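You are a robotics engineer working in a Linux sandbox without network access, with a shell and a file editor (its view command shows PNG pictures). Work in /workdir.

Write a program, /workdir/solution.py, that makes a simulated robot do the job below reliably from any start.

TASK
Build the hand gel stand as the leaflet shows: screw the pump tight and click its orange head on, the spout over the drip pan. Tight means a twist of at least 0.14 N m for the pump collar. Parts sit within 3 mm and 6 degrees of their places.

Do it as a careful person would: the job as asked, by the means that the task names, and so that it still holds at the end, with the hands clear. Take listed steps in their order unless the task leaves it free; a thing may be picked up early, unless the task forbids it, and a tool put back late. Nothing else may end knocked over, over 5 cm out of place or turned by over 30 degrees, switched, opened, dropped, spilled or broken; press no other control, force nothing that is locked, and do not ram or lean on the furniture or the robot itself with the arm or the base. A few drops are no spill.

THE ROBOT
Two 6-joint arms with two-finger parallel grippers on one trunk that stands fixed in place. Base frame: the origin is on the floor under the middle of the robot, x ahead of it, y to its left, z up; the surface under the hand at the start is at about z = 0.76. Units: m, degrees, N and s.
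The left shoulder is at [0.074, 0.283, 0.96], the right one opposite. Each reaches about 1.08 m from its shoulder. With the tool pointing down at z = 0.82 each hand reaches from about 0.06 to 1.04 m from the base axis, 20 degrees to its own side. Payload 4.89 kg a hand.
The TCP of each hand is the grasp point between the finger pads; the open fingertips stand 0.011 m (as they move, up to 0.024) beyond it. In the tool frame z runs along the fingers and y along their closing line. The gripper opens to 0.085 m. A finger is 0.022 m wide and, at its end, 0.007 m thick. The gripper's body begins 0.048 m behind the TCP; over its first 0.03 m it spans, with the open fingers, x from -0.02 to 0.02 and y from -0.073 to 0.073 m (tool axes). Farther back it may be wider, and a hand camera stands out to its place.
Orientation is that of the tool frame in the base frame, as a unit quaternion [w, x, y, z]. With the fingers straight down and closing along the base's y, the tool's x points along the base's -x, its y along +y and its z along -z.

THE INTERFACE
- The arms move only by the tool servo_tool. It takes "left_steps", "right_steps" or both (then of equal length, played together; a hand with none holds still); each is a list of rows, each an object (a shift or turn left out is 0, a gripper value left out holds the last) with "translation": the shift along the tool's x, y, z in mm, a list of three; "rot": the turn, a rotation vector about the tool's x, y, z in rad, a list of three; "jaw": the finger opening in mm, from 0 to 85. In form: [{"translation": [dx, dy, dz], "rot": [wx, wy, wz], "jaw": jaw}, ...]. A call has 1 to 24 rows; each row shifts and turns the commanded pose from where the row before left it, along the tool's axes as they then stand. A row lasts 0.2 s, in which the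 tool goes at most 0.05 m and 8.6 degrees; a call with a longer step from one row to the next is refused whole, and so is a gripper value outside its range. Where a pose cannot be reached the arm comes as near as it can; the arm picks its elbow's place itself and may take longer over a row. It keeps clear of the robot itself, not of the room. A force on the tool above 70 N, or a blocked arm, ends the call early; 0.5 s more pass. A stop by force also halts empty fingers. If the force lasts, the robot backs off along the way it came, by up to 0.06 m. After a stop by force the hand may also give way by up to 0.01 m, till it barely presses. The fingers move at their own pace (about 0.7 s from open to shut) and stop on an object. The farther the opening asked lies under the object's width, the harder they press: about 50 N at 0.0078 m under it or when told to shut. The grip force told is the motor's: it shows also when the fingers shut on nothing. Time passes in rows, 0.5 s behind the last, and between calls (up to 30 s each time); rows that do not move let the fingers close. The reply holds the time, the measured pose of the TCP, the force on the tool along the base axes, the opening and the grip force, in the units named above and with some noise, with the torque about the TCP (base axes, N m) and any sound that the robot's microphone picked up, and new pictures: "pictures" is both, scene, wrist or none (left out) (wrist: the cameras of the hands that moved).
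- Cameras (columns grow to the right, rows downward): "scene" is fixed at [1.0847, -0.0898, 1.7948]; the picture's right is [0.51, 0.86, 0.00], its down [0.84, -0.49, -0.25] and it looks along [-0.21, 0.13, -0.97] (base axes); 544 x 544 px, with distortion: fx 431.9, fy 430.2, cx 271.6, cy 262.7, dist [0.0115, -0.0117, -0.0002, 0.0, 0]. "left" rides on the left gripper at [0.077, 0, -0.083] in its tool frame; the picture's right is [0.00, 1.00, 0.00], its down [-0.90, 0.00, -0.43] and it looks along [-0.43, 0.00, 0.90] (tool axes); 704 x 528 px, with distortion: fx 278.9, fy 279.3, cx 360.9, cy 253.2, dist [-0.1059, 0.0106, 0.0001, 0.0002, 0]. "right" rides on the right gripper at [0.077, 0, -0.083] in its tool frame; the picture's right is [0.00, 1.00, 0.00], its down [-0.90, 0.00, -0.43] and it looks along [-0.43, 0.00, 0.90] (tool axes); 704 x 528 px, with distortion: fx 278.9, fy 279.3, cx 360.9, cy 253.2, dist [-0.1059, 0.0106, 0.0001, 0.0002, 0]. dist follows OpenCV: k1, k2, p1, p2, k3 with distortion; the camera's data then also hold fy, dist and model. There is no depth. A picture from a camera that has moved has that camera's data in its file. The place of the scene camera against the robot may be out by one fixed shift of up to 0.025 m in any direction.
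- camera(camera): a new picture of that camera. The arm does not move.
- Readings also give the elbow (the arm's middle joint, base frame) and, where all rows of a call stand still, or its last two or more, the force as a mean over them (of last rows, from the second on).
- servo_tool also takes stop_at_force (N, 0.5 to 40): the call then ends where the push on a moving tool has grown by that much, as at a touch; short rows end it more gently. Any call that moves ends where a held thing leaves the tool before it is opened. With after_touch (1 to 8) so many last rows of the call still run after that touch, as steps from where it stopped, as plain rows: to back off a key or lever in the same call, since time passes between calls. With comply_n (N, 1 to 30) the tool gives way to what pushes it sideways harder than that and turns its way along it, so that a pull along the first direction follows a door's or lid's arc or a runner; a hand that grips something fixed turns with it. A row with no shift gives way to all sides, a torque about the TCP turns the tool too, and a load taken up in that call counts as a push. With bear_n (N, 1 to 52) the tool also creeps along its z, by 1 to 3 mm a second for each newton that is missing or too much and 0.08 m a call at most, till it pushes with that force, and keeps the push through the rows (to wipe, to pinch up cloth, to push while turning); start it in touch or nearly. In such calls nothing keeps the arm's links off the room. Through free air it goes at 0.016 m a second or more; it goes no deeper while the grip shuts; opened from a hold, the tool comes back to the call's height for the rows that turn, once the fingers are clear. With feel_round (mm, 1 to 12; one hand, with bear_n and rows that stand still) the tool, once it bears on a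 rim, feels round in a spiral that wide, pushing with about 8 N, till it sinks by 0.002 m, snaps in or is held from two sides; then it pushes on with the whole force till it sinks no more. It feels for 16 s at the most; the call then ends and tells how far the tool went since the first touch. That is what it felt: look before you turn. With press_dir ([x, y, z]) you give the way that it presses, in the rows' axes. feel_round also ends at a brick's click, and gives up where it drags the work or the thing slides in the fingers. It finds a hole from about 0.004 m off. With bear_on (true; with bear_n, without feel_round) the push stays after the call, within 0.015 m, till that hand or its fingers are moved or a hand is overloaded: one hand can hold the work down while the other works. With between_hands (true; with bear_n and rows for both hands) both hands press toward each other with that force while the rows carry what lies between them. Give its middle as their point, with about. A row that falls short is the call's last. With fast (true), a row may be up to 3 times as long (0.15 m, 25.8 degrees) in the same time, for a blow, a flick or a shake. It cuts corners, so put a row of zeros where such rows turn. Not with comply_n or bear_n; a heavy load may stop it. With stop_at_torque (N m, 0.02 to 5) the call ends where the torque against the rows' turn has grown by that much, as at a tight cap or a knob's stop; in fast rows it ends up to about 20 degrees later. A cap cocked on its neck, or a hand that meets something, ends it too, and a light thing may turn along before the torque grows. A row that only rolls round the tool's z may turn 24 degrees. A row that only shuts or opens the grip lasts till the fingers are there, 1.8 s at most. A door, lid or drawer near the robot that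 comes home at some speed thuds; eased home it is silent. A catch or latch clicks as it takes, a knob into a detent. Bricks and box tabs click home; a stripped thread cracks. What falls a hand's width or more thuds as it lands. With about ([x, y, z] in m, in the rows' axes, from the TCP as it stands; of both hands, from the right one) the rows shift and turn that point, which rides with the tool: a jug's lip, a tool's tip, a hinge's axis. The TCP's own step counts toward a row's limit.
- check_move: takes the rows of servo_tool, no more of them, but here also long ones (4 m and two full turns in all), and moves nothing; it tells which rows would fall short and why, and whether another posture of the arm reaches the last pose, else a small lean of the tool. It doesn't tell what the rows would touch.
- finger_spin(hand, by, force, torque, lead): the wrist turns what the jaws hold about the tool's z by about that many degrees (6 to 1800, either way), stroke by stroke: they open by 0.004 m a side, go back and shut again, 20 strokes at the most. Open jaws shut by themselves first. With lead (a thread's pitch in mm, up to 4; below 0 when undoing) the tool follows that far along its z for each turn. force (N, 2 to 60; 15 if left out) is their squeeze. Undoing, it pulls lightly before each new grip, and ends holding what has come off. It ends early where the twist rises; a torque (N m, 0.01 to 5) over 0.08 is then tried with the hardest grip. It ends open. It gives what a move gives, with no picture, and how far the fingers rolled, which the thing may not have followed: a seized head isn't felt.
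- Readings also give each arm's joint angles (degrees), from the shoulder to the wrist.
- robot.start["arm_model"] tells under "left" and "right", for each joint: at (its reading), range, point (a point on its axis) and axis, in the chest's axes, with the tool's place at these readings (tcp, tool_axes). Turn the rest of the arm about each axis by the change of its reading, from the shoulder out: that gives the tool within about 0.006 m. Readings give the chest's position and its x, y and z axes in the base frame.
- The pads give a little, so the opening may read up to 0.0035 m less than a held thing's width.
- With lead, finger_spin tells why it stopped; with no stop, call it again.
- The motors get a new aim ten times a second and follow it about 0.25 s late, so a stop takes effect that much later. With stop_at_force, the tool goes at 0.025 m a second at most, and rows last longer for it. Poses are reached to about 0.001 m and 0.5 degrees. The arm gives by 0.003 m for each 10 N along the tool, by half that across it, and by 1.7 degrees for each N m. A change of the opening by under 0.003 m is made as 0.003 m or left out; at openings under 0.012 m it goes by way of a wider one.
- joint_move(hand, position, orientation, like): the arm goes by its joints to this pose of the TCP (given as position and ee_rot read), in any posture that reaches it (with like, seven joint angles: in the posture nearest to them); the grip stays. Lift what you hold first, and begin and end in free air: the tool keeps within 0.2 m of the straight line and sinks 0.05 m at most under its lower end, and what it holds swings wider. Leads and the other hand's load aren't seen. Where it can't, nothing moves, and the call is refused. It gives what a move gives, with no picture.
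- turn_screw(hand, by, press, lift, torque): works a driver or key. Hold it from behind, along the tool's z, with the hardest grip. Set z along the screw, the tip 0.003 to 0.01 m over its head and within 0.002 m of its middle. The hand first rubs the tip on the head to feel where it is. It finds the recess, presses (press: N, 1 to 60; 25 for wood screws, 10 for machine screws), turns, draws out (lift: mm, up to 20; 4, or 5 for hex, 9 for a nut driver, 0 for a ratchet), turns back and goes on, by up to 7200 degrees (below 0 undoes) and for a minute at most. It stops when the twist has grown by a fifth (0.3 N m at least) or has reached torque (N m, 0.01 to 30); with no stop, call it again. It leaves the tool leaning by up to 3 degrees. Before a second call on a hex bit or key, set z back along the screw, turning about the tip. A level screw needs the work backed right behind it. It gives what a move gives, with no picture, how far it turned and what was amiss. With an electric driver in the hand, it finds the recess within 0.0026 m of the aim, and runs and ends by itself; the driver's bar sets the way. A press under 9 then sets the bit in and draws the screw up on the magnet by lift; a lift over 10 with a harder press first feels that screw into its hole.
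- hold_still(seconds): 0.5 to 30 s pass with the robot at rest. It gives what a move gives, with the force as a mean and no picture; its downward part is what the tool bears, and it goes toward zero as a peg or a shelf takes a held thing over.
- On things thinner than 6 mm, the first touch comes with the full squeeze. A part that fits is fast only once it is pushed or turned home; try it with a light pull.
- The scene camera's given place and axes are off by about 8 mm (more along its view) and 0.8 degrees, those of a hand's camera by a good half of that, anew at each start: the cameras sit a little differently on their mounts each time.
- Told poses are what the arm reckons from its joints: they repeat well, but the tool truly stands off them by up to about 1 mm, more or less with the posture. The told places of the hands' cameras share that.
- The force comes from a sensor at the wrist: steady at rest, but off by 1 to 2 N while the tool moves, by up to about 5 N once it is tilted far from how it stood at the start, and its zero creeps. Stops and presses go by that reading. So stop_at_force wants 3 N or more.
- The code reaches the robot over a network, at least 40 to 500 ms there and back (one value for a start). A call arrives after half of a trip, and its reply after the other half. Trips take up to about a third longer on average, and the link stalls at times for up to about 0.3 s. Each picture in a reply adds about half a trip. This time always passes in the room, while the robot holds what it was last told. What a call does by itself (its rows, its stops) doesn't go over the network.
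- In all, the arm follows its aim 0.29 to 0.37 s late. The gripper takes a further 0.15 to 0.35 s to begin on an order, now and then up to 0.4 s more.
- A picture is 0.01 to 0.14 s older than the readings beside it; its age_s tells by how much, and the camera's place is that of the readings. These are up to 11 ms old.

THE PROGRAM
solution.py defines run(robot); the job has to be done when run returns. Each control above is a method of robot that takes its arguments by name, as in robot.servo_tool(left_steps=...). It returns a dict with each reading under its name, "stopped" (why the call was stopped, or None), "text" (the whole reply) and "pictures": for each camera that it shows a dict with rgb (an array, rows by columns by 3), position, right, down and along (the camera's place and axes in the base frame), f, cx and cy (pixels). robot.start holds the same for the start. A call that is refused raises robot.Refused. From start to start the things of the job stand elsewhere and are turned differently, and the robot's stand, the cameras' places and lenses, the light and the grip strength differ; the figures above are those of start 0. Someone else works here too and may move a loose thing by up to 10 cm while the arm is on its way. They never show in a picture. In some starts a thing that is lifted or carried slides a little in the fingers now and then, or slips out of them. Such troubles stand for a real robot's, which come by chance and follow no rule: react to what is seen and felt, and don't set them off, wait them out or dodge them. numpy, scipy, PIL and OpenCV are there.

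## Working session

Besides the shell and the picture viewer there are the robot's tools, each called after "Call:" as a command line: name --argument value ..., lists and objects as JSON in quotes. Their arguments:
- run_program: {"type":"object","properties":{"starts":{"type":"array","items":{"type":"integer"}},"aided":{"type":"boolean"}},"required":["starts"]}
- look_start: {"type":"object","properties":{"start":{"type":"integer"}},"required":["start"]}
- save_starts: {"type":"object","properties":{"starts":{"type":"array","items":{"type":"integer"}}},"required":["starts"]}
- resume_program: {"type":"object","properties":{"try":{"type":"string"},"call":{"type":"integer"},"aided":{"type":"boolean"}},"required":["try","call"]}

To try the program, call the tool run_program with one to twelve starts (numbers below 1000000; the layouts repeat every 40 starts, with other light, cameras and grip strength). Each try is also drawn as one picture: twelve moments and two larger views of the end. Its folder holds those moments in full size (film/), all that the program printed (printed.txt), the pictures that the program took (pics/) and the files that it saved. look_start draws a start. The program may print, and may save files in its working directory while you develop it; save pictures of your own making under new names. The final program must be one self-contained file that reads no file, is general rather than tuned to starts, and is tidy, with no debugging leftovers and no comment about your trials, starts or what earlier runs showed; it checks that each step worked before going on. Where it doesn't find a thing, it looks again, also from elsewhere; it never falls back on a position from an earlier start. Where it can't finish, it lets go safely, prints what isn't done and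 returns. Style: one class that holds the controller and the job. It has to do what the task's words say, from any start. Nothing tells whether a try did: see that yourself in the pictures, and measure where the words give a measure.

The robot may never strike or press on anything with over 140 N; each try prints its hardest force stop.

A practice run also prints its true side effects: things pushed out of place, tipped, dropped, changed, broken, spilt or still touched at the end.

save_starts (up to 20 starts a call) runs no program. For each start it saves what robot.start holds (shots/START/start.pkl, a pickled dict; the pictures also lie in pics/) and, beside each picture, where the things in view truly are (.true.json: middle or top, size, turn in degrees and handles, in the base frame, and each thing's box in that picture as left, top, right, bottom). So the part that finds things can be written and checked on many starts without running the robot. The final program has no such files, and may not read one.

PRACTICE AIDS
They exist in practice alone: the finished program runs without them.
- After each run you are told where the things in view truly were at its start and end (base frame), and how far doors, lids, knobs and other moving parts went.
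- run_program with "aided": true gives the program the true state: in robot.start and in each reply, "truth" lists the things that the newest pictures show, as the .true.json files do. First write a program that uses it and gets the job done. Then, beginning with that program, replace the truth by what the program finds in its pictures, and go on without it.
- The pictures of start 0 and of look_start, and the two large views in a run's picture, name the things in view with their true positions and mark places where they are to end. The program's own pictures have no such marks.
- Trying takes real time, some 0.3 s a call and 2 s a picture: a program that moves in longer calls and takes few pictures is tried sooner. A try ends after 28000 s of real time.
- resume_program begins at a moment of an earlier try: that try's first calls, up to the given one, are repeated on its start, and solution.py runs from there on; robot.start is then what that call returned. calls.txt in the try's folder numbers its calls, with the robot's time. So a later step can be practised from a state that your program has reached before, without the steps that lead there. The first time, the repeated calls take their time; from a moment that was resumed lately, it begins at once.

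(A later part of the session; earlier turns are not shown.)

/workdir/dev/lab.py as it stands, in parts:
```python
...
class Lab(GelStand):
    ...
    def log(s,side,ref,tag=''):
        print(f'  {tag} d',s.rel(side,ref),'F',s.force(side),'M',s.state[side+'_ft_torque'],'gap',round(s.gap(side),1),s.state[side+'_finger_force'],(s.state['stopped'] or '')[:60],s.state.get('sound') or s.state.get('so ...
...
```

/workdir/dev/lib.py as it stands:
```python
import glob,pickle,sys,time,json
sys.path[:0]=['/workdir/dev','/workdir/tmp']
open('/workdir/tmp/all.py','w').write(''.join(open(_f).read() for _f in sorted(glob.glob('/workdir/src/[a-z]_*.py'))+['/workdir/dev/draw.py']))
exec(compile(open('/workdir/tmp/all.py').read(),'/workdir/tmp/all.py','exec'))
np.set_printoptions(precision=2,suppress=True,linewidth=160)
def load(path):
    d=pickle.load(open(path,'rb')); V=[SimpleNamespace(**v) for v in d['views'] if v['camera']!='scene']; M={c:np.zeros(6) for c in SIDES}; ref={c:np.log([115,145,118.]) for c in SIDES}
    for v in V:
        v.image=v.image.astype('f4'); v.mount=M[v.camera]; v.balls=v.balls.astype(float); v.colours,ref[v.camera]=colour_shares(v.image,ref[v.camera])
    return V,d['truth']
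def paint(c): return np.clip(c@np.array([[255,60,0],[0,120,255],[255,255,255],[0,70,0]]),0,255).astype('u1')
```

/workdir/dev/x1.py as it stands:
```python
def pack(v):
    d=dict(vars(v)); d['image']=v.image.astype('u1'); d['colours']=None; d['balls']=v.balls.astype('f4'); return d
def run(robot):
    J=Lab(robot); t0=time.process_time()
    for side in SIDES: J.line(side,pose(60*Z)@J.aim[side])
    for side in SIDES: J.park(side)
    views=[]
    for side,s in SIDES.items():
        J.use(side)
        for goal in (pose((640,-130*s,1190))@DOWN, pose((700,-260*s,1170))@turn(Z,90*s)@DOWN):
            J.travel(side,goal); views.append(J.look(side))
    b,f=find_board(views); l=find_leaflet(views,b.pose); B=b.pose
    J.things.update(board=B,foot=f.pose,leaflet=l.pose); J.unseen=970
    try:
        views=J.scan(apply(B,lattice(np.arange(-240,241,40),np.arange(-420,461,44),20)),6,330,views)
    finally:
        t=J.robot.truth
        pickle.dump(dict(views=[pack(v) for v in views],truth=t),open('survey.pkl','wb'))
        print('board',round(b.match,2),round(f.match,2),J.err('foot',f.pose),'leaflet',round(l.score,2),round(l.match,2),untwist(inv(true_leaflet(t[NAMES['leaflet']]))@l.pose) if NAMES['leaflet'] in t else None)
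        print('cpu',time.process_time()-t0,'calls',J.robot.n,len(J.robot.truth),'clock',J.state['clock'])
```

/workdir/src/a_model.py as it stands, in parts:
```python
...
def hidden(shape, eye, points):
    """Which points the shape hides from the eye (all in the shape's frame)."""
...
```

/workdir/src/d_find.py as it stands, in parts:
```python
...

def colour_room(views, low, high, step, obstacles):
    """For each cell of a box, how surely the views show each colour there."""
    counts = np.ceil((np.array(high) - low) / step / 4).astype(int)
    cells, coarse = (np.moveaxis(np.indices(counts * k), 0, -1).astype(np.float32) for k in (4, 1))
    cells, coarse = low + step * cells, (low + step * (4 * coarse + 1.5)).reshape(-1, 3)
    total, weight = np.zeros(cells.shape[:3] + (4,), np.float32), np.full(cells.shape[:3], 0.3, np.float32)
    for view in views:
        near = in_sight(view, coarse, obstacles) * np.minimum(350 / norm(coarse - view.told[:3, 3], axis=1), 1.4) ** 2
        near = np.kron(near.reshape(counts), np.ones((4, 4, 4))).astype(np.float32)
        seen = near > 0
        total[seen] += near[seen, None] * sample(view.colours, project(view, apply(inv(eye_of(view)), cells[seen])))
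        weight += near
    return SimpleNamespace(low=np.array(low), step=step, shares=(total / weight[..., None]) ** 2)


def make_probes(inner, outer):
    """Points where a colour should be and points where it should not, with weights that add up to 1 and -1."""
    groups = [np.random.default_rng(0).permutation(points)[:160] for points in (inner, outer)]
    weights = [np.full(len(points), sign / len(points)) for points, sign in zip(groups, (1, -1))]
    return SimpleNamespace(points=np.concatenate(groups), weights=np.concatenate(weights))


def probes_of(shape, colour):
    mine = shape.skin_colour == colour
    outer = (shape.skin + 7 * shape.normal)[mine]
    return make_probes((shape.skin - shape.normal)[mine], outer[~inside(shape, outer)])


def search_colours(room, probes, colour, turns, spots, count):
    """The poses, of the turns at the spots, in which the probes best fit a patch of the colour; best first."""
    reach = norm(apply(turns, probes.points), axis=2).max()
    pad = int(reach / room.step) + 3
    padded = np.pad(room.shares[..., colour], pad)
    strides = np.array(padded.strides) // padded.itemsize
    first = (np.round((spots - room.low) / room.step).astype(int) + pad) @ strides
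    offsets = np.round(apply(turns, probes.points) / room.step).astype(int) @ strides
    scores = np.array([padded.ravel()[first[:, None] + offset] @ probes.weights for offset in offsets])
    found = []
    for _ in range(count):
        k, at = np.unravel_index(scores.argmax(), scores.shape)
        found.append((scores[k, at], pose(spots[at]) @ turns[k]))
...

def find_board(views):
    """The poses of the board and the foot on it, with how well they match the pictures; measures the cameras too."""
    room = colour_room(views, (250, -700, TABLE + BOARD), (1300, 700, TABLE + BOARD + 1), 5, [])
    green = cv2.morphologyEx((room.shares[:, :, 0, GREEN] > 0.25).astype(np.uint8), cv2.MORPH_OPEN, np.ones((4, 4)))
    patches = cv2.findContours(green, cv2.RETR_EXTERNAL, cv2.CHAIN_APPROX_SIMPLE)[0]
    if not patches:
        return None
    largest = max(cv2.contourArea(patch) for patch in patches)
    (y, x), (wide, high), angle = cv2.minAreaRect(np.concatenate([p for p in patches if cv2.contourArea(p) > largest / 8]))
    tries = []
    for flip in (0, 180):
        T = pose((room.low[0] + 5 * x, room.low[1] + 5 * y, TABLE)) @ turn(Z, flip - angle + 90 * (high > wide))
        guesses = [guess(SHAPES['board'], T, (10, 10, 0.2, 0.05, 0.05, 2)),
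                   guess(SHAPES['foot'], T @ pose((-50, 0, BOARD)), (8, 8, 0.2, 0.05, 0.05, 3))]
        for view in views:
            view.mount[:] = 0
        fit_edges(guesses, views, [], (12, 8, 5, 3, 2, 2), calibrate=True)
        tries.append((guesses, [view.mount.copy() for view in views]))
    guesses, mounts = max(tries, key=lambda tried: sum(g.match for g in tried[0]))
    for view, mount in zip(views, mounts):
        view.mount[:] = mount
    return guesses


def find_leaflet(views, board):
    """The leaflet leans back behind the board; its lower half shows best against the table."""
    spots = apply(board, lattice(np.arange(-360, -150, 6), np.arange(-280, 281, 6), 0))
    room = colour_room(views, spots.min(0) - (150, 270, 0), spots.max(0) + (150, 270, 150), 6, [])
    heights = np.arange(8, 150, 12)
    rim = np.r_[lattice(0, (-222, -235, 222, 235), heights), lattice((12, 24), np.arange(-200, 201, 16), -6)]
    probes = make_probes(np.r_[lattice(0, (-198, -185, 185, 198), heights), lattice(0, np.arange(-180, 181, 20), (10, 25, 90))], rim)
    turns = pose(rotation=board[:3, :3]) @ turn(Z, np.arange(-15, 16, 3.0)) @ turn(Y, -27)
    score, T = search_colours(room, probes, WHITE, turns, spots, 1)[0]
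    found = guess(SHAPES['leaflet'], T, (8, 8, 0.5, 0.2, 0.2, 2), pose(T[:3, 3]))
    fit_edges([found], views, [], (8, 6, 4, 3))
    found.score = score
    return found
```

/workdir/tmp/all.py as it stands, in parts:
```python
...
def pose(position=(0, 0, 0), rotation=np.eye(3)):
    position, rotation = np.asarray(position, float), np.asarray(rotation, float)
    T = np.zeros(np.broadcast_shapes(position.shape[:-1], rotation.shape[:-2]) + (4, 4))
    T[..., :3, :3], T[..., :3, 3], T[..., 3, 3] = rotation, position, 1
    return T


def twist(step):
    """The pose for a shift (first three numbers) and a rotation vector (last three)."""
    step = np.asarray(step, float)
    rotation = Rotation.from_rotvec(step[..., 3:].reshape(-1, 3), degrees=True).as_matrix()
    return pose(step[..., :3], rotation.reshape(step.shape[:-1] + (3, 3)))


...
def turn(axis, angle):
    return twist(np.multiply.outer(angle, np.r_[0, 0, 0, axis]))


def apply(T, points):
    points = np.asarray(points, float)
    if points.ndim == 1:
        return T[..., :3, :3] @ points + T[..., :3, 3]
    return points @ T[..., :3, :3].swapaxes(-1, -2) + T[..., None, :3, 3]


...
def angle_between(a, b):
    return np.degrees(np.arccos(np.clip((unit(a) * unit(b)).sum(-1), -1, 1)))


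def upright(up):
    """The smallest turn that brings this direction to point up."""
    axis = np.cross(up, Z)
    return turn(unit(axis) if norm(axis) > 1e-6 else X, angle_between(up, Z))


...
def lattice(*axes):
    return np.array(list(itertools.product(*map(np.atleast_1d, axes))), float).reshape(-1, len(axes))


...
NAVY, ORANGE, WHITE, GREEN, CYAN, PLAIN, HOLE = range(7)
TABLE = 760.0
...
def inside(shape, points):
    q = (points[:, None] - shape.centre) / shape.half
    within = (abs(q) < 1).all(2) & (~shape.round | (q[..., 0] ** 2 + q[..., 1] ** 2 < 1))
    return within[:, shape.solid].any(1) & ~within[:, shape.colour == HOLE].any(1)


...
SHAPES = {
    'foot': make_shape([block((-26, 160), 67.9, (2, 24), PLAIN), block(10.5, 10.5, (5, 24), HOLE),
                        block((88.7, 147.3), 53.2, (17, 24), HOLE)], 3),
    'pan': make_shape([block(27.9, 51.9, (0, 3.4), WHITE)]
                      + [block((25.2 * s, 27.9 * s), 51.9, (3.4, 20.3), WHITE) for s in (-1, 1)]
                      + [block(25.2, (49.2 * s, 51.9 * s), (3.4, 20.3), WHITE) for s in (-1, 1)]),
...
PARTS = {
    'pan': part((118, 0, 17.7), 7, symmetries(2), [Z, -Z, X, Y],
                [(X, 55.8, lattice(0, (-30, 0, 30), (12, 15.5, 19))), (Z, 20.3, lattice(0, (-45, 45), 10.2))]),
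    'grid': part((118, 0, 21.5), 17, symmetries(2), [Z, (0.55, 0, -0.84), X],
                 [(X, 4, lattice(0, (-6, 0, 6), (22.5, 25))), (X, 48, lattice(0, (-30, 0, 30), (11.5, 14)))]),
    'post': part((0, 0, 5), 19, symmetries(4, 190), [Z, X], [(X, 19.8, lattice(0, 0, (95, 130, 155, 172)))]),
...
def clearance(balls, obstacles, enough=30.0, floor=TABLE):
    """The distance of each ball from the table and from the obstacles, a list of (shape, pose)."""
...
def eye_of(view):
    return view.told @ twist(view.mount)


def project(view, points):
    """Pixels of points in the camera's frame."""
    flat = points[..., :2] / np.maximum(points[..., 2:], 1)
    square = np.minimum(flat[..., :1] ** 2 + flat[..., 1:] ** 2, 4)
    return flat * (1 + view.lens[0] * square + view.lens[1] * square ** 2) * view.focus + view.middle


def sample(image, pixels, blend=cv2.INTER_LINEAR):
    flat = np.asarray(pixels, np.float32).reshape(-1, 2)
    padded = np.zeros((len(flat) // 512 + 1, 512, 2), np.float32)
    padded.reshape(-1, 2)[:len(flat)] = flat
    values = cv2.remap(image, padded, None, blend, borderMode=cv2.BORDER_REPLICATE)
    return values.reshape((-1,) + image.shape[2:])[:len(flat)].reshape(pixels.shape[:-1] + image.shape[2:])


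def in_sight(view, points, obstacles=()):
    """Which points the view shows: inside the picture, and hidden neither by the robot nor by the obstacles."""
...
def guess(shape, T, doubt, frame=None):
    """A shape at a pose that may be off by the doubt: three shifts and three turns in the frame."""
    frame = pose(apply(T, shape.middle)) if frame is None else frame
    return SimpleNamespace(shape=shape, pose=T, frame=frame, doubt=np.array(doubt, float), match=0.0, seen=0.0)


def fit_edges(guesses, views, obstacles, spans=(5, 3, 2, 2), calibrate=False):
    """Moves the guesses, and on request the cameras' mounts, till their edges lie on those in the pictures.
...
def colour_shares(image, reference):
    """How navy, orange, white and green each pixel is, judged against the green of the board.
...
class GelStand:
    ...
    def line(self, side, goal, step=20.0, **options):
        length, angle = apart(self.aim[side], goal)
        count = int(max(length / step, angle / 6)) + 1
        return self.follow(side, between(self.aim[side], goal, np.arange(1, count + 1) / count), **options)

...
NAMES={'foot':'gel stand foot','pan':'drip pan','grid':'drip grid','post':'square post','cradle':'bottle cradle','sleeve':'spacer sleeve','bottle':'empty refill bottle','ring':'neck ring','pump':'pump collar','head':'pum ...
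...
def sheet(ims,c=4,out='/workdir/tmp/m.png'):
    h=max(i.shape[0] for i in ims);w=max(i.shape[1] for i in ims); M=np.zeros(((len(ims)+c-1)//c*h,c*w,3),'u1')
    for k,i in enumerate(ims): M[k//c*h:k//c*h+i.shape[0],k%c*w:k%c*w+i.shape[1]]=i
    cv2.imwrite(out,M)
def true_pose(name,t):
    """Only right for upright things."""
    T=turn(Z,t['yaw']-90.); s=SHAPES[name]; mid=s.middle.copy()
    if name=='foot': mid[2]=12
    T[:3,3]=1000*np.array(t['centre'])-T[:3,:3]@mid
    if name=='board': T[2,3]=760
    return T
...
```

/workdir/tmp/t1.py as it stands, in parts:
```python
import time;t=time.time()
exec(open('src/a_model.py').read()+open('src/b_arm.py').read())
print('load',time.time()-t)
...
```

View /workdir/tmp/m.png

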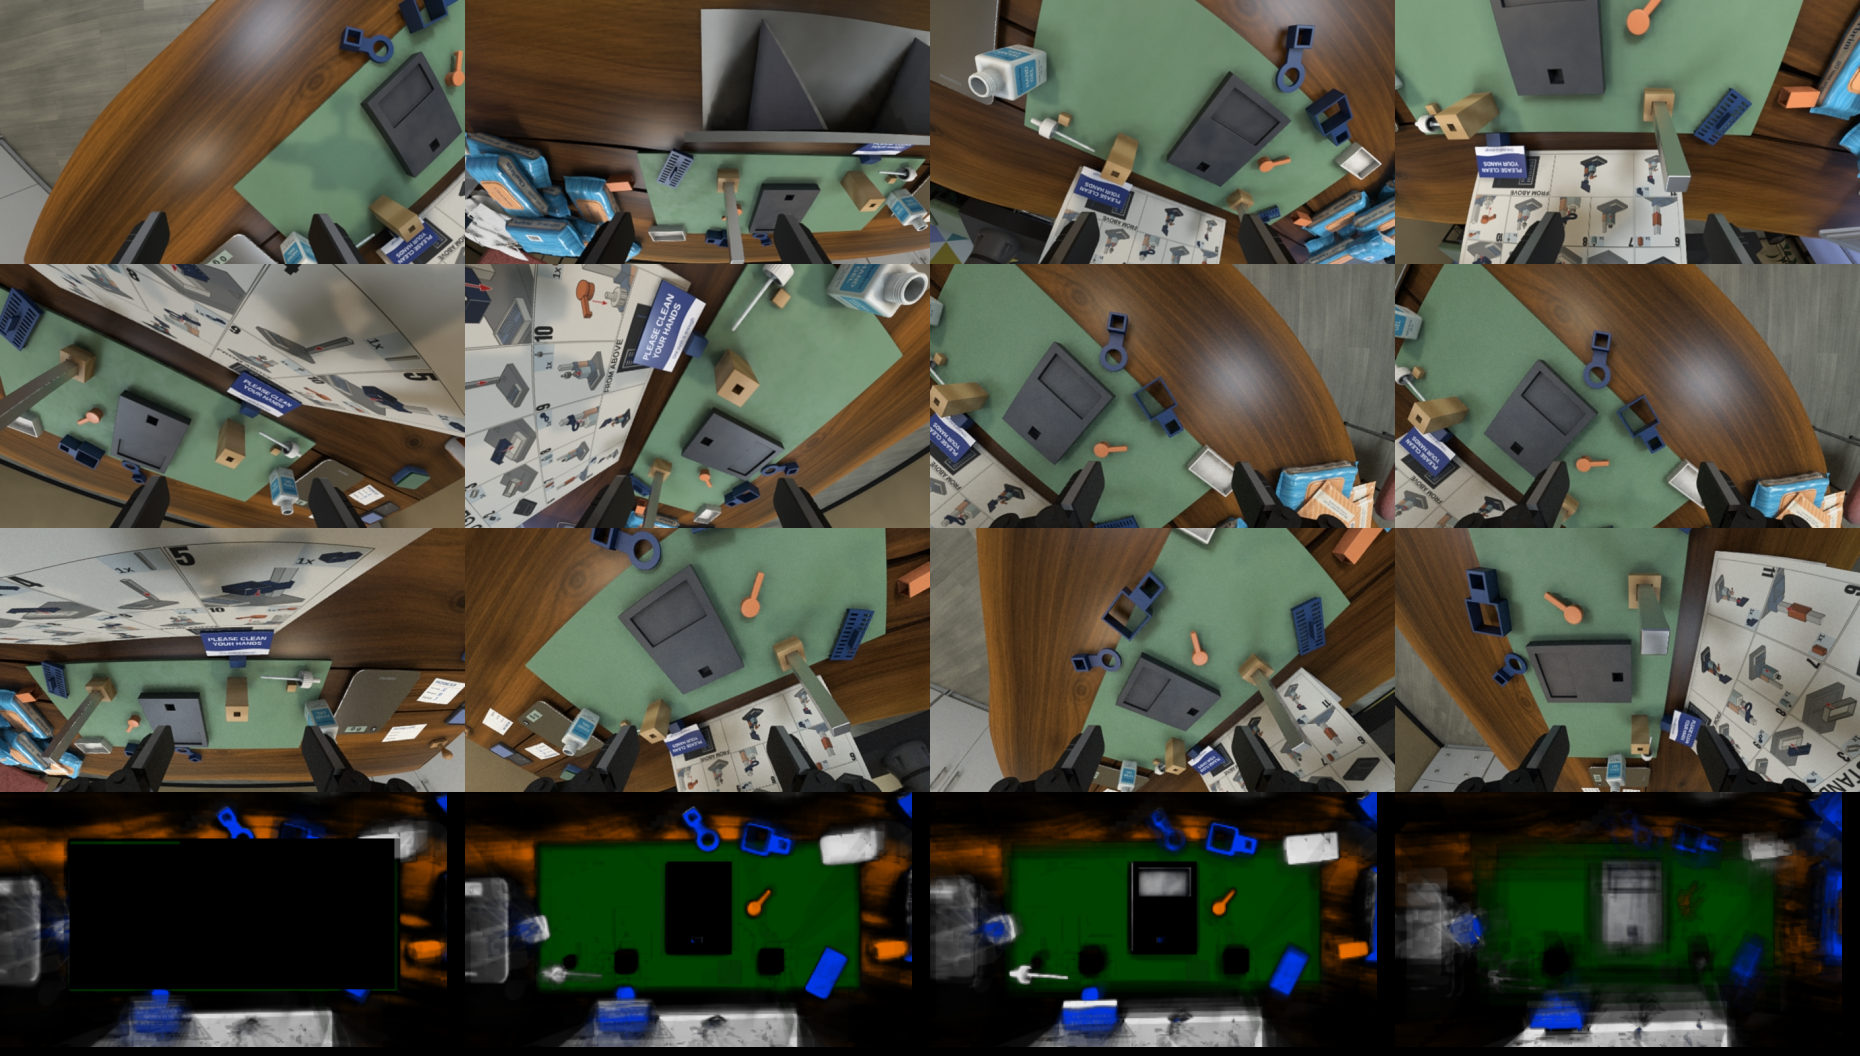

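```bash
cd /workdir; python - <<'E'
s=open('src/d_find.py').read()
a=s.index('def colour_room'); b=s.index('def find_board')
s=s[:a]+'''def colour_room(views, low, high, step, obstacles):
    """For each cell of a box, how surely the views show each colour there."""
    counts = np.ceil((np.array(high) - low) / step / 4).astype(int)
    cells, coarse = (np.moveaxis(np.indices(counts * k), 0, -1).astype(np.float32) for k in (4, 1))
    cells, coarse = low + step * cells, (low + step * (4 * coarse + 1.5)).reshape(-1, 3)
    total, weight = np.zeros(cells.shape[:3] + (4,), np.float32), np.full(cells.shape[:3], 0.3, np.float32)
    for view in views:
        near = in_sight(view, coarse, obstacles) * np.minimum(350 / norm(coarse - view.told[:3, 3], axis=1), 1.4) ** 2
        near = np.kron(near.reshape(counts), np.ones((4, 4, 4))).astype(np.float32)
        seen = near > 0
        total[seen] += near[seen, None] * sample(view.colours, project(view, apply(inv(eye_of(view)), cells[seen])))
        weight += near
    return SimpleNamespace(low=np.array(low), step=step, shares=(total / weight[..., None]) ** 2)


def make_probes(inner, outer):
    """Points (x, y, z, colour) where a colour should be and where it should not; each kind weighs 1 in all."""
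    groups = [np.random.default_rng(0).permutation(points)[:150] for points in (inner, outer)]
    weights = [np.full(len(points), sign / len(points)) for points, sign in zip(groups, (1, -1))]
    points = np.concatenate(groups)
    return SimpleNamespace(points=points[:, :3], colours=points[:, 3].astype(int), weights=np.concatenate(weights))


def probes_of(shape):
    colours = np.where(shape.skin_colour == CYAN, NAVY, shape.skin_colour)
    inner, outer = (np.c_[shape.skin + way * shape.normal, colours] for way in (-1, 6))
    return make_probes(inner, outer[~inside(shape, outer[:, :3])])


def colour_fit(room, probes, poses):
    """How well the probes, at each of the poses, fit the colours in the room."""
    cells = np.round((apply(poses, probes.points) - room.low) / room.step).astype(int)
    x, y, z = np.moveaxis(np.clip(cells, 0, np.array(room.shares.shape[:3]) - 1), -1, 0)
    return room.shares[x, y, z, probes.colours] @ probes.weights


def search_colours(room, probes, turns, spots, count):
    """The poses, of the turns at the spots, in which the probes best fit the colours in the room; best first."""
    points = apply(turns, probes.points)
    reach = norm(points, axis=2).max()
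    pad = int(reach / room.step) + 3
    padded = np.pad(room.shares, [(pad, pad)] * 3 + [(0, 0)])
    strides = np.array(padded.strides[:3]) // padded.itemsize
    first = (np.round((spots - room.low) / room.step).astype(int) + pad) @ strides
    offsets = np.round(points / room.step).astype(int) @ strides + probes.colours
    scores = np.array([padded.ravel()[first[:, None] + offset] @ probes.weights for offset in offsets])
    found = []
    for _ in range(count):
        k, at = np.unravel_index(scores.argmax(), scores.shape)
        found.append(pose(spots[at]) @ turns[k])
        alike = norm(points - points[k], axis=2).mean(1) < reach / 4
        scores[np.ix_(alike, norm(spots - spots[at], axis=1) < reach / 3)] = -1
    return found


def ground(things, points):
    """The height of the table, or of the board, foot or scale on it, under the points."""
    height = np.full(points.shape[:-1], TABLE)
    for name, frame in (('board', 'board'), ('foot', 'foot'), ('beside', 'board')):
        centre, half = SHAPES[name].centre[0], SHAPES[name].half[0]
        over = (abs(apply(inv(things[frame]), points) - centre)[..., :2] < half[:2]).all(-1)
        height = np.where(over, np.maximum(height, things[frame][2, 3] + centre[2] + half[2]), height)
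    return height


def resting(shape, up, yaws):
    """Turns of a shape that lies on the origin's level with this direction up, its middle over the origin."""
    T = upright(up)
    T = pose(-apply(T, shape.middle) * (1, 1, 0) - apply(T, shape.edge)[:, 2].min() * Z) @ T
    return turn(Z, np.asarray(yaws, float)) @ T


def nestle(room, probes, shape, T, things):
    """Shifts, turns and tilts a shape on the ground till it fits the colours best."""
    random = np.random.default_rng(0)
    rim = random.permutation(shape.edge)[:120]
    for size in (1, 1, 0.8, 0.6, 0.5, 0.4, 0.3):
        steps = random.normal(0, size, (90, 6)) * (3, 3, 0, 8, 8, 8) * (random.random((90, 6)) < 0.6)
        middle = pose(apply(T, shape.middle))
        tries = middle @ twist(np.r_[np.zeros((1, 6)), steps]) @ inv(middle) @ T
        points = apply(tries, rim)
        tries[:, 2, 3] += (ground(things, points) - points[..., 2]).max(1)
        scores = colour_fit(room, probes, tries)
        T = tries[scores.argmax()]
    return scores.max(), T


def same_place(name, A, B, within):
    """Whether two poses of a part are nearly the same, its symmetries aside."""
    corners = lattice(*np.c_[SHAPES[name].low, SHAPES[name].high])
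    return norm(apply(A @ PARTS[name].same, corners) - apply(B, corners), axis=2).mean(1).min() < within


def clearest(views, shape, T, obstacles, count):
    """The views that show most of a thing."""
    points = apply(T, shape.balls[:, :3])
    worth = [in_sight(view, points, obstacles).sum() / norm(view.told[:3, 3] - points[0]) for view in views]
    return [views[k] for k in np.argsort(worth)[::-1][:count]]


def candidates(name, room, views, things, ups):
    """Poses in which a part may lie in the room, fitted to the pictures and rated."""
    shape, probes = SHAPES[name], probes_of(SHAPES[name])
    obstacles = [(SHAPES[other], T) for other, T in things.items() if other != name]
    shares = room.shares[..., np.unique(probes.colours)].sum(3).max(2)
    spots = np.argwhere(cv2.dilate(shares, np.ones((5, 5)))[::2, ::2] > 0.4) * 2 * room.step + room.low[:2]
    spots = np.c_[spots, ground(things, np.pad(spots, ((0, 0), (0, 1))))]
    spots = spots[clearance(np.c_[spots + 8 * Z, 0 * spots[:, 0]], obstacles) > 2]
    if not len(spots):
        return []
    rough = [T for up in ups for T in search_colours(room, probes, resting(shape, up, range(0, 360, 12)), spots, 6)]
    found = []
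    for score, T in sorted((nestle(room, probes, shape, T, things) for T in rough), key=lambda pair: -pair[0]):
        if len(found) < 5 and not any(same_place(name, T, g.start, 6) for g in found):
            g = guess(shape, T, (4, 4, 3, 8, 8, 8))
            fit_edges([g], clearest(views, shape, T, obstacles, 5), obstacles, (6, 4, 3, 2))
            g.name, g.start, g.colour = name, T, colour_fit(room, probes, g.pose)
            g.first = score
            found.append(g)
    return found


'''+s[b:]
s=s.replace('''    probes = make_probes(np.r_[lattice(0, (-198, -185, 185, 198), heights), lattice(0, np.arange(-180, 181, 20), (10, 25, 90))], rim)
''','''    sheet = np.r_[lattice(0, (-198, -185, 185, 198), heights, WHITE), lattice(0, np.arange(-180, 181, 20), (10, 25, 90), WHITE)]
''')
s=s.replace("rim = np.r_[lattice(0, (-222, -235, 222, 235), heights), lattice((12, 24), np.arange(-200, 201, 16), -6)]","rim = np.r_[lattice(0, (-222, -235, 222, 235), heights, WHITE), lattice((12, 24), np.arange(-200, 201, 16), -6, WHITE)]")
s=s.replace("    score, T = search_colours(room, probes, WHITE, turns, spots, 1)[0]\n","    T = search_colours(room, make_probes(sheet, rim), turns, spots, 1)[0]\n").replace("    found.score = score\n","")
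open('src/d_find.py','w').write(s)
E
sed -i 's/round(l.score,2),//' dev/x1.py
cat > tmp/t11.py <<'E'
exec(open('/workdir/dev/lib.py').read())
import sys
def prep(path):
    V,t=load(path+'/survey.pkl')
    b,f=find_board(V[:4]); l=find_leaflet(V[:4],b.pose); fit_edges([b,f],V,[(l.shape,l.pose)],(4,3,2,2),calibrate=True)
    B=b.pose; c=apply(B,lattice((-290,270),(-450,490),0)); things=dict(board=B,foot=f.pose,leaflet=l.pose,post=B@pose((-95,-150,11)))
    room=colour_room(V,np.r_[c.min(0)[:2],TABLE+1],np.r_[c.max(0)[:2],TABLE+125],3,[(SHAPES[n],T) for n,T in things.items()])
    return V,t,things,room
if __name__=='__main__':
  for path in sys.argv[1:]:
    V,t,things,room=prep(path); print(path)
    for name in PARTS:
        if name=='post': continue
        t0=time.time(); C=candidates(name,room,V,things,PARTS[name].rests); tr=t.get(NAMES[name])
        print(' ',name,'%.1fs'%(time.time()-t0),'tilt',tr and tr['tilt'],' | '.join('%3.0f t%3.0f c%.2f>%.2f m%.2f'%(norm(apply(g.pose,g.shape.middle)-1000*np.array(tr['centre'])) if tr else -1,angle_between(g.pose[:3,2],Z),g.first,g.colour,g.match) for g in C))
E
python tmp/t11.py runs/029_start8 runs/029_start9
```

```text
runs/029_start8
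  pan 1.0s tilt 0 413 t 90 c0.27>0.19 m0.40 | 411 t 89 c0.26>0.20 m0.39 |   1 t179 c0.25>0.21 m0.86 | 441 t 91 c0.23>0.19 m0.57 | 416 t 90 c0.22>0.18 m0.28
  grid 1.2s tilt 0   0 t  0 c0.31>0.30 m0.80 | 280 t 84 c0.31>0.28 m0.36 | 302 t 80 c0.26>0.20 m0.40 | 312 t 90 c0.22>0.18 m0.36 | 308 t 94 c0.21>0.17 m0.34
  cradle 0.7s tilt 0   0 t  0 c0.59>0.52 m0.89 |  13 t  2 c0.34>0.33 m0.43 | 294 t  2 c0.32>0.29 m0.42 | 304 t  2 c0.31>0.28 m0.38 | 471 t 64 c0.26>0.25 m0.38
  sleeve 0.5s tilt 90   9 t 63 c0.41>0.39 m0.39 |  19 t 16 c0.29>0.26 m0.33 |  20 t  2 c0.27>0.21 m0.35 |  19 t  8 c0.25>0.23 m0.34 |  11 t 90 c0.20>0.15 m0.32
  bottle 1.3s tilt 0   1 t  0 c0.29>0.27 m0.87 | 638 t  3 c0.23>0.21 m0.33 | 637 t  0 c0.23>0.21 m0.32 | 670 t 89 c0.21>0.17 m0.42 | 643 t 92 c0.20>0.18 m0.42
  ring 0.9s tilt 9   1 t  9 c0.47>0.47 m0.85 | 126 t 94 c0.33>0.29 m0.38 |   1 t 10 c0.31>0.42 m0.75 | 388 t172 c0.29>0.28 m0.46 | 151 t107 c0.28>0.26 m0.23
  pump 0.6s tilt 90   1 t 90 c0.50>0.47 m0.79 |  58 t 94 c0.33>0.29 m0.45 |  30 t 89 c0.29>0.24 m0.33 | 475 t 88 c0.20>0.17 m0.29 | 450 t 89 c0.20>0.19 m0.29
  head 0.7s tilt 0   8 t 80 c0.57>0.51 m0.33 |   1 t  1 c0.56>0.41 m0.76 |   8 t163 c0.55>0.49 m0.54 |  15 t 91 c0.41>0.36 m0.23 |  34 t 86 c0.40>0.35 m0.19
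  sign 1.7s tilt 60   0 t 60 c0.35>0.33 m0.78 |  12 t 15 c0.21>0.19 m0.39 |  34 t  1 c0.19>0.16 m0.48 |  36 t 41 c0.18>0.17 m0.40 |  45 t 42 c0.15>0.15 m0.30
runs/029_start9
  pan 1.3s tilt 0 474 t 89 c0.25>0.21 m0.29 |  11 t159 c0.23>0.18 m0.54 |  10 t 19 c0.23>0.16 m0.51 | 631 t  5 c0.21>0.18 m0.56 | 462 t 88 c0.19>0.12 m0.22
  grid 1.3s tilt 7   1 t  7 c0.27>0.23 m0.82 | 301 t 82 c0.25>0.22 m0.27 | 326 t143 c0.21>0.19 m0.28 | 333 t 92 c0.21>0.18 m0.20 | 146 t 44 c0.20>0.18 m0.39
  cradle 0.8s tilt 0   1 t  0 c0.61>0.57 m0.83 |  12 t  1 c0.35>0.32 m0.37 |  31 t  0 c0.33>0.31 m0.53 |  15 t 88 c0.31>0.26 m0.30 |  13 t  0 c0.30>0.28 m0.35
  sleeve 0.5s tilt 0   1 t  0 c0.57>0.51 m0.88 | 297 t 12 c0.19>0.16 m0.22 | 151 t100 c0.19>0.16 m0.25 | 299 t  2 c0.17>0.16 m0.24 | 302 t 96 c0.17>0.14 m0.25
  bottle 1.3s tilt 90   7 t 83 c0.23>0.18 m0.40 | 281 t 86 c0.18>0.17 m0.34 | 794 t 93 c0.18>0.17 m0.40 | 795 t 93 c0.16>0.15 m0.33 | 781 t 96 c0.15>0.14 m0.23
  ring 0.8s tilt 0   1 t  0 c0.60>0.56 m0.86 |   7 t168 c0.46>0.44 m0.64 |  20 t 89 c0.31>0.25 m0.28 | 688 t 11 c0.25>0.25 m0.42 | 430 t170 c0.24>0.22 m0.27
  pump 0.5s tilt 90   1 t 90 c0.38>0.37 m0.86 |  58 t 90 c0.31>0.30 m0.53 | 114 t 90 c0.27>0.22 m0.42 |  58 t 90 c0.27>0.22 m0.42 |  83 t 84 c0.26>0.19 m0.38
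  head 0.7s tilt 0   1 t  0 c0.43>0.33 m0.81 |   8 t 93 c0.42>0.36 m0.35 |  14 t 91 c0.29>0.26 m0.24 |  33 t 78 c0.28>0.23 m0.31 |  15 t 51 c0.27>0.23 m0.22
  sign 1.5s tilt 0   1 t  0 c0.36>0.33 m0.84 |  23 t  0 c0.22>0.19 m0.58 |  19 t  1 c0.22>0.19 m0.51 |  25 t  3 c0.21>0.21 m0.46 |  12 t 35 c0.21>0.19 m0.39
```

```bash
cd /workdir; python - <<'E'
s=open('src/d_find.py').read()
s=s.replace('''    return SimpleNamespace(low=np.array(low), step=step, shares=(total / weight[..., None]) ** 2)
''','''    total = np.concatenate([total, total[..., [NAVY]] + total[..., [WHITE]]], 3)  # a label is both
    return SimpleNamespace(low=np.array(low), step=step, shares=np.minimum(total / weight[..., None], 1) ** 2)
''')
a=s.index('def make_probes'); b=s.index('def ground')
s=s[:a]+'''def make_probes(colour, inner, outer):
    """Points where a colour should be and points where it should not, with weights that add up to 1 and -1."""
    groups = [np.random.default_rng(0).permutation(points)[:150] for points in (inner, outer)]
    weights = [np.full(len(points), sign / len(points)) for points, sign in zip(groups, (1, -1))]
    return SimpleNamespace(colour=colour, points=np.concatenate(groups), weights=np.concatenate(weights))


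def probes_of(shape, up):
    """Probes in a shape's skin and beside it, as it is seen from above."""
    colour = LABEL if LABEL in shape.colour else shape.colour[0]
    mine = (shape.skin_colour == colour) | (colour == LABEL)
    outer = shape.skin + 7 * shape.normal
    beside = ~hidden(shape, 1000 * up, outer - 200 * up)
    return make_probes(colour, (shape.skin - shape.normal)[mine], outer[beside])


def colour_fit(room, probes, poses):
    """How well the probes, at each of the poses, fit the colours in the room."""
    cells = np.moveaxis((apply(poses, probes.points) - room.low) / room.step, -1, 0)
    return map_coordinates(room.shares[..., probes.colour], cells, order=1, mode='nearest') @ probes.weights


def search_colours(room, probes, turns, spots, count):
    """The poses, of the turns at the spots, in which the probes best fit the colours in the room; best first."""
    points = apply(turns, probes.points)
    reach = norm(points, axis=2).max()
    pad = int(reach / room.step) + 3
    padded = np.pad(room.shares[..., probes.colour], pad, 'edge')
    strides = np.array(padded.strides) // padded.itemsize
    first = (np.round((spots - room.low) / room.step).astype(int) + pad) @ strides
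    offsets = np.round(points / room.step).astype(int) @ strides
    scores = np.array([padded.ravel()[first[:, None] + offset] @ probes.weights for offset in offsets])
    found = []
    for _ in range(count):
        k, at = np.unravel_index(scores.argmax(), scores.shape)
        found.append(pose(spots[at]) @ turns[k])
        alike = norm(points - points[k], axis=2).mean(1) < reach / 4
        scores[np.ix_(alike, norm(spots - spots[at], axis=1) < reach / 3)] = -1
    return found


'''+s[b:]
a=s.index('def nestle'); b=s.index('def same_place')
s=s[:a]+'''def nestle(room, probes, shape, T, things):
    """Shifts, turns and tilts a shape on the ground till it lies low and fits the colours best."""
    random = np.random.default_rng(0)
    rim = random.permutation(shape.edge)[:120]
    for size in (1, 1, 0.8, 0.6, 0.5, 0.4, 0.3):
        steps = random.normal(0, size, (70, 6)) * (3, 3, 0, 8, 8, 8) * (random.random((70, 6)) < 0.6)
        middle = pose(apply(T, shape.middle))
        tries = middle @ twist(np.r_[np.zeros((1, 6)), steps]) @ inv(middle) @ T
        points = apply(tries, rim)
        tries[:, 2, 3] += (ground(things, points) - points[..., 2]).max(1)
        scores = colour_fit(room, probes, tries)
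        best = np.argmax(scores - 0.5 * apply(tries, shape.middle)[:, 2] / shape.radius)
        T = tries[best]
    return SimpleNamespace(pose=T, probes=probes, colour=scores[best])


'''+s[b:]
a=s.index('def candidates'); b=s.index('def find_board')
s=s[:a]+'''def candidates(name, room, views, things, ups):
    """Poses in which a part may lie in the room, fitted to the pictures and rated."""
    shape, rough = SHAPES[name], []
    obstacles = [(SHAPES[other], T) for other, T in things.items() if other != name]
    shares = room.shares[..., probes_of(shape, Z).colour].max(2)
    spots = np.argwhere(cv2.dilate(shares, np.ones((5, 5)))[::2, ::2] > 0.4) * 2 * room.step + room.low[:2]
    spots = np.c_[spots, ground(things, np.pad(spots, ((0, 0), (0, 1))))]
    spots = spots[clearance(np.c_[spots + 8 * Z, 0 * spots[:, 0]], obstacles) > 2]
    for up in ups if len(spots) else ():
        probes = probes_of(shape, up)
        rough += [nestle(room, probes, shape, T, things)
                  for T in search_colours(room, probes, resting(shape, up, range(0, 360, 12)), spots, 6)]
    found = []
    for start in sorted(rough, key=lambda start: -start.colour):
        if len(found) < 8 and not any(same_place(name, start.pose, g.start, 5) for g in found):
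            g = guess(shape, start.pose, (4, 4, 3, 8, 8, 8))
            fit_edges([g], clearest(views, shape, g.pose, obstacles, 5), obstacles, (7, 5, 3, 2))
            g.name, g.start, g.colour = name, start.pose, colour_fit(room, start.probes, g.pose)
            g.first = start.colour
            found.append(g)
    return found


'''+s[b:]
s=s.replace("heights, WHITE)","heights)").replace(", (10, 25, 90), WHITE)",", (10, 25, 90))").replace(", -6, WHITE)",", -6)").replace("make_probes(sheet, rim)","make_probes(WHITE, sheet, rim)")
open('src/d_find.py','w').write(s)
s=open('src/a_model.py').read().replace('CYAN','LABEL'); open('src/a_model.py','w').write(s)
s=open('dev/lib.py').read().replace("np.clip(c@","np.clip(c[...,:4]@"); open('dev/lib.py','w').write(s)
s=open('tmp/t11.py').read()
s=s.replace("c%.2f>%.2f m%.2f'","c%.2f m%.2f s%d'").replace("g.first,g.colour,g.match) for g in C)","g.colour,g.match,g.seen) for g in sorted(C,key=lambda g:-g.match-g.colour)[:4])")
open('tmp/t11.py','w').write(s)
E
python tmp/t11.py runs/029_start8 runs/029_start9 runs/029_start0
```

```text
runs/029_start8
  pan 1.4s tilt 0   1 t179 c0.63 m0.86 s638 |   1 t179 c0.62 m0.86 s638 |   0 t  1 c0.58 m0.79 s1207 |   1 t  1 c0.59 m0.74 s1217
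  grid 1.8s tilt 0   5 t  7 c0.31 m0.56 s2845 |   6 t145 c0.31 m0.40 s2080 |  14 t146 c0.31 m0.37 s2157 |  18 t146 c0.26 m0.39 s2365
  cradle 0.9s tilt 0   0 t  0 c0.55 m0.89 s1953 | 470 t109 c0.44 m0.46 s1507 | 463 t 70 c0.45 m0.40 s1397 | 489 t112 c0.39 m0.38 s1390
  sleeve 0.5s tilt 90   1 t 91 c0.52 m0.82 s602 |  19 t  1 c0.26 m0.38 s692 |  17 t  4 c0.27 m0.34 s571 |  16 t  1 c0.26 m0.33 s569
  bottle 1.5s tilt 0   1 t  0 c0.40 m0.86 s1629 | 262 t 89 c0.46 m0.42 s1429 | 248 t 88 c0.47 m0.40 s1587 | 239 t 90 c0.40 m0.34 s1358
  ring 0.9s tilt 9   1 t  9 c0.62 m0.85 s1528 |   7 t173 c0.54 m0.58 s1421 | 389 t173 c0.41 m0.49 s1172 |  10 t 10 c0.46 m0.39 s1529
  pump 0.5s tilt 90   1 t 90 c0.57 m0.81 s656 |  57 t 88 c0.32 m0.47 s694 | 476 t 79 c0.36 m0.30 s438 | 473 t 79 c0.32 m0.34 s466
  head 0.8s tilt 0   1 t  1 c0.61 m0.76 s619 |   8 t163 c0.64 m0.54 s809 |   5 t 87 c0.61 m0.33 s657 |  24 t172 c0.41 m0.41 s802
  sign 1.0s tilt 60 620 t 75 c0.48 m0.45 s1378 | 628 t 75 c0.49 m0.42 s1295 | 625 t 74 c0.55 m0.32 s1316 | 755 t 87 c0.48 m0.36 s1239
runs/029_start9
  pan 1.4s tilt 0   2 t178 c0.62 m0.88 s688 |   4 t178 c0.63 m0.70 s633 |   2 t  3 c0.58 m0.61 s1334 |   2 t  3 c0.58 m0.60 s1346
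  grid 1.9s tilt 7   4 t  3 c0.24 m0.54 s2669 | 326 t145 c0.32 m0.27 s3285 | 315 t146 c0.27 m0.23 s3223 | 700 t142 c0.20 m0.29 s3006
  cradle 1.0s tilt 0   1 t  0 c0.61 m0.83 s1884 |  44 t  0 c0.32 m0.58 s1743 |  12 t  4 c0.34 m0.31 s1866 | 349 t123 c0.35 m0.30 s1019
  sleeve 0.6s tilt 0   1 t  0 c0.51 m0.88 s802 |  13 t 88 c0.36 m0.35 s694 |  19 t 88 c0.28 m0.35 s752 | 465 t  5 c0.18 m0.25 s675
  bottle 1.5s tilt 90   3 t 88 c0.40 m0.62 s1410 |  27 t 90 c0.37 m0.47 s1380 | 281 t 88 c0.31 m0.45 s1018 | 795 t 93 c0.41 m0.29 s1382
  ring 0.9s tilt 0   1 t  0 c0.57 m0.89 s1249 |   7 t168 c0.56 m0.64 s1107 | 693 t  7 c0.35 m0.43 s1154 | 435 t165 c0.43 m0.30 s1234
  pump 0.5s tilt 90   1 t 90 c0.48 m0.86 s814 |  58 t 90 c0.32 m0.53 s810 |  58 t 86 c0.36 m0.41 s729 |  31 t 91 c0.31 m0.43 s749
  head 0.8s tilt 0   1 t  0 c0.47 m0.81 s596 |   7 t166 c0.46 m0.47 s719 |   5 t 86 c0.42 m0.35 s615 |  31 t 17 c0.31 m0.39 s573
  sign 1.1s tilt 0   1 t  0 c0.42 m0.77 s1955 | 676 t 76 c0.47 m0.45 s1586 | 681 t 74 c0.48 m0.43 s1628 | 670 t 75 c0.48 m0.42 s1633
runs/029_start0
  pan 1.5s tilt 12   1 t168 c0.40 m0.92 s819 |  10 t170 c0.35 m0.72 s645 |  10 t171 c0.35 m0.66 s672 |   2 t  1 c0.54 m0.47 s1410
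  grid 1.9s tilt 7   1 t  6 c0.28 m0.73 s3561 |  20 t  7 c0.23 m0.52 s3519 |  21 t149 c0.24 m0.36 s3086 | 187 t147 c0.30 m0.26 s3471
  cradle 0.9s tilt 0   1 t  0 c0.59 m0.83 s1960 |  43 t  0 c0.29 m0.57 s1707 | 206 t 98 c0.33 m0.49 s1450 | 206 t  9 c0.33 m0.39 s1641
  sleeve 0.4s tilt 90   1 t 90 c0.65 m0.82 s683 |  19 t  1 c0.34 m0.35 s708 |  17 t  1 c0.34 m0.31 s689
  bottle 1.5s tilt 0   0 t  0 c0.41 m0.77 s1729 |   0 t  0 c0.39 m0.77 s1726 | 447 t 93 c0.52 m0.38 s1404 | 562 t 84 c0.38 m0.42 s1835
  ring 0.9s tilt 0   0 t  0 c0.48 m0.78 s1132 | 680 t166 c0.42 m0.43 s1348 | 709 t  3 c0.33 m0.39 s1245 | 692 t  1 c0.34 m0.37 s1292
  pump 0.6s tilt 90   0 t 90 c0.66 m0.83 s771 |  58 t 90 c0.46 m0.44 s803 |  30 t 83 c0.37 m0.33 s724 |  54 t 81 c0.41 m0.28 s671
  head 0.8s tilt 0   1 t  0 c0.54 m0.75 s562 |   7 t153 c0.58 m0.48 s702 |   8 t 62 c0.49 m0.45 s624 | 515 t 12 c0.48 m0.34 s557
  sign 1.0s tilt 0   1 t  0 c0.46 m0.75 s1592 | 722 t 72 c0.51 m0.45 s1663 | 737 t 73 c0.51 m0.45 s1352 | 731 t 80 c0.60 m0.32 s1580
```

```bash
cd /workdir; python - <<'E'
import cv2,numpy as np
print(cv2.__version__, cv2.remap(np.zeros((50,50,5),'f4'),np.zeros((3,512,2),'f4'),None,cv2.INTER_LINEAR,borderMode=cv2.BORDER_REPLICATE).shape)
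E
cat > tmp/t12.py <<'E'
# colour statistics of true parts vs the rest
exec(open('/workdir/tmp/t11.py').read().split("if __name__")[0])
import glob
out=[]
for path in sorted(glob.glob('runs/029_*'))+['runs/028_start26']:
    V,t=load(path+'/survey.pkl'); b,f=find_board(V[:4]); fit_edges([b,f],V,[],(4,3,2,2),calibrate=True)
    ref={}
    for v in V:
        _,ref[v.camera]=colour_shares(v.image,ref.get(v.camera,np.log([115,145,118.])))
        L=np.log(cv2.GaussianBlur(v.image,(0,0),.8)+6)-ref[v.camera]
        def add(tag,P):
            P=P[in_sight(v,P,[(b.shape,b.pose),(f.shape,f.pose)])]
            if len(P):
                l=sample(L.astype('f4'),project(v,apply(inv(eye_of(v)),P))); out.append((path[-2:],tag,np.c_[l[:,0]-l[:,1],l[:,2]-l[:,1],l.mean(1)]))
        for n in ('head','sleeve','cradle','ring','grid','pan','bottle'):
            tr=t.get(NAMES[n])
            if tr and tr['tilt']<3:
                T=true_pose(n,tr); s=SHAPES[n]; P=apply(T,s.skin-2*s.normal)
                if n=='bottle': P=apply(T,s.skin[s.skin_colour==LABEL]); P=P[in_sight(v,P,[(s,T)])]; n='label'
                if len(P): add(n,P[::7])
        add('wood',apply(b.pose,np.r_[lattice(np.arange(165,270,9),np.arange(-400,400,17),0),lattice(np.arange(-200,-160,9),np.arange(-400,400,17),0)]))
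        add('wipes',apply(b.pose,lattice(np.arange(-80,150,9),np.arange(-560,-450,9),60)))
        add('foot',apply(f.pose,lattice(np.arange(20,80,9),np.arange(-55,55,9),24.1)))
pickle.dump(out,open('tmp/col.pkl','wb'))
cols=dict(head=(0,140,255),sleeve=(0,60,255),cradle=(255,0,0),ring=(255,0,0),grid=(255,0,0),pan=(255,255,255),label=(255,255,0),wood=(40,90,110),wipes=(255,0,255),foot=(120,120,120))
ims=[]
for a,b_ in ((0,1),(0,2),(1,2)):
    im=np.zeros((600,600,3),'u1'); sc=lambda v,k:(v*200+300) if k<2 else (v*150+400)
    for k in np.arange(-2,2.1,.5):
        cv2.line(im,(int(sc(k,a)),0),(int(sc(k,a)),600),(50,50,50) if k else (0,120,0)); cv2.line(im,(0,600-int(sc(k,b_))),(600,600-int(sc(k,b_))),(50,50,50) if k else (0,120,0))
    for tag in ('wood','wipes','foot','label','pan','grid','ring','cradle','head','sleeve'):
        D=np.concatenate([d for p,t,d in out if t==tag]); D=D[np.random.permutation(len(D))[:9000 if tag=='wood' else 1200]]
        im[np.clip(600-sc(D[:,b_],b_),0,599).astype(int),np.clip(sc(D[:,a],a),0,599).astype(int)]=cols[tag]
    ims.append(im)
sheet(ims,3)
E
python tmp/t12.py
```

```text
4.12.0 (3, 512, 5)
```

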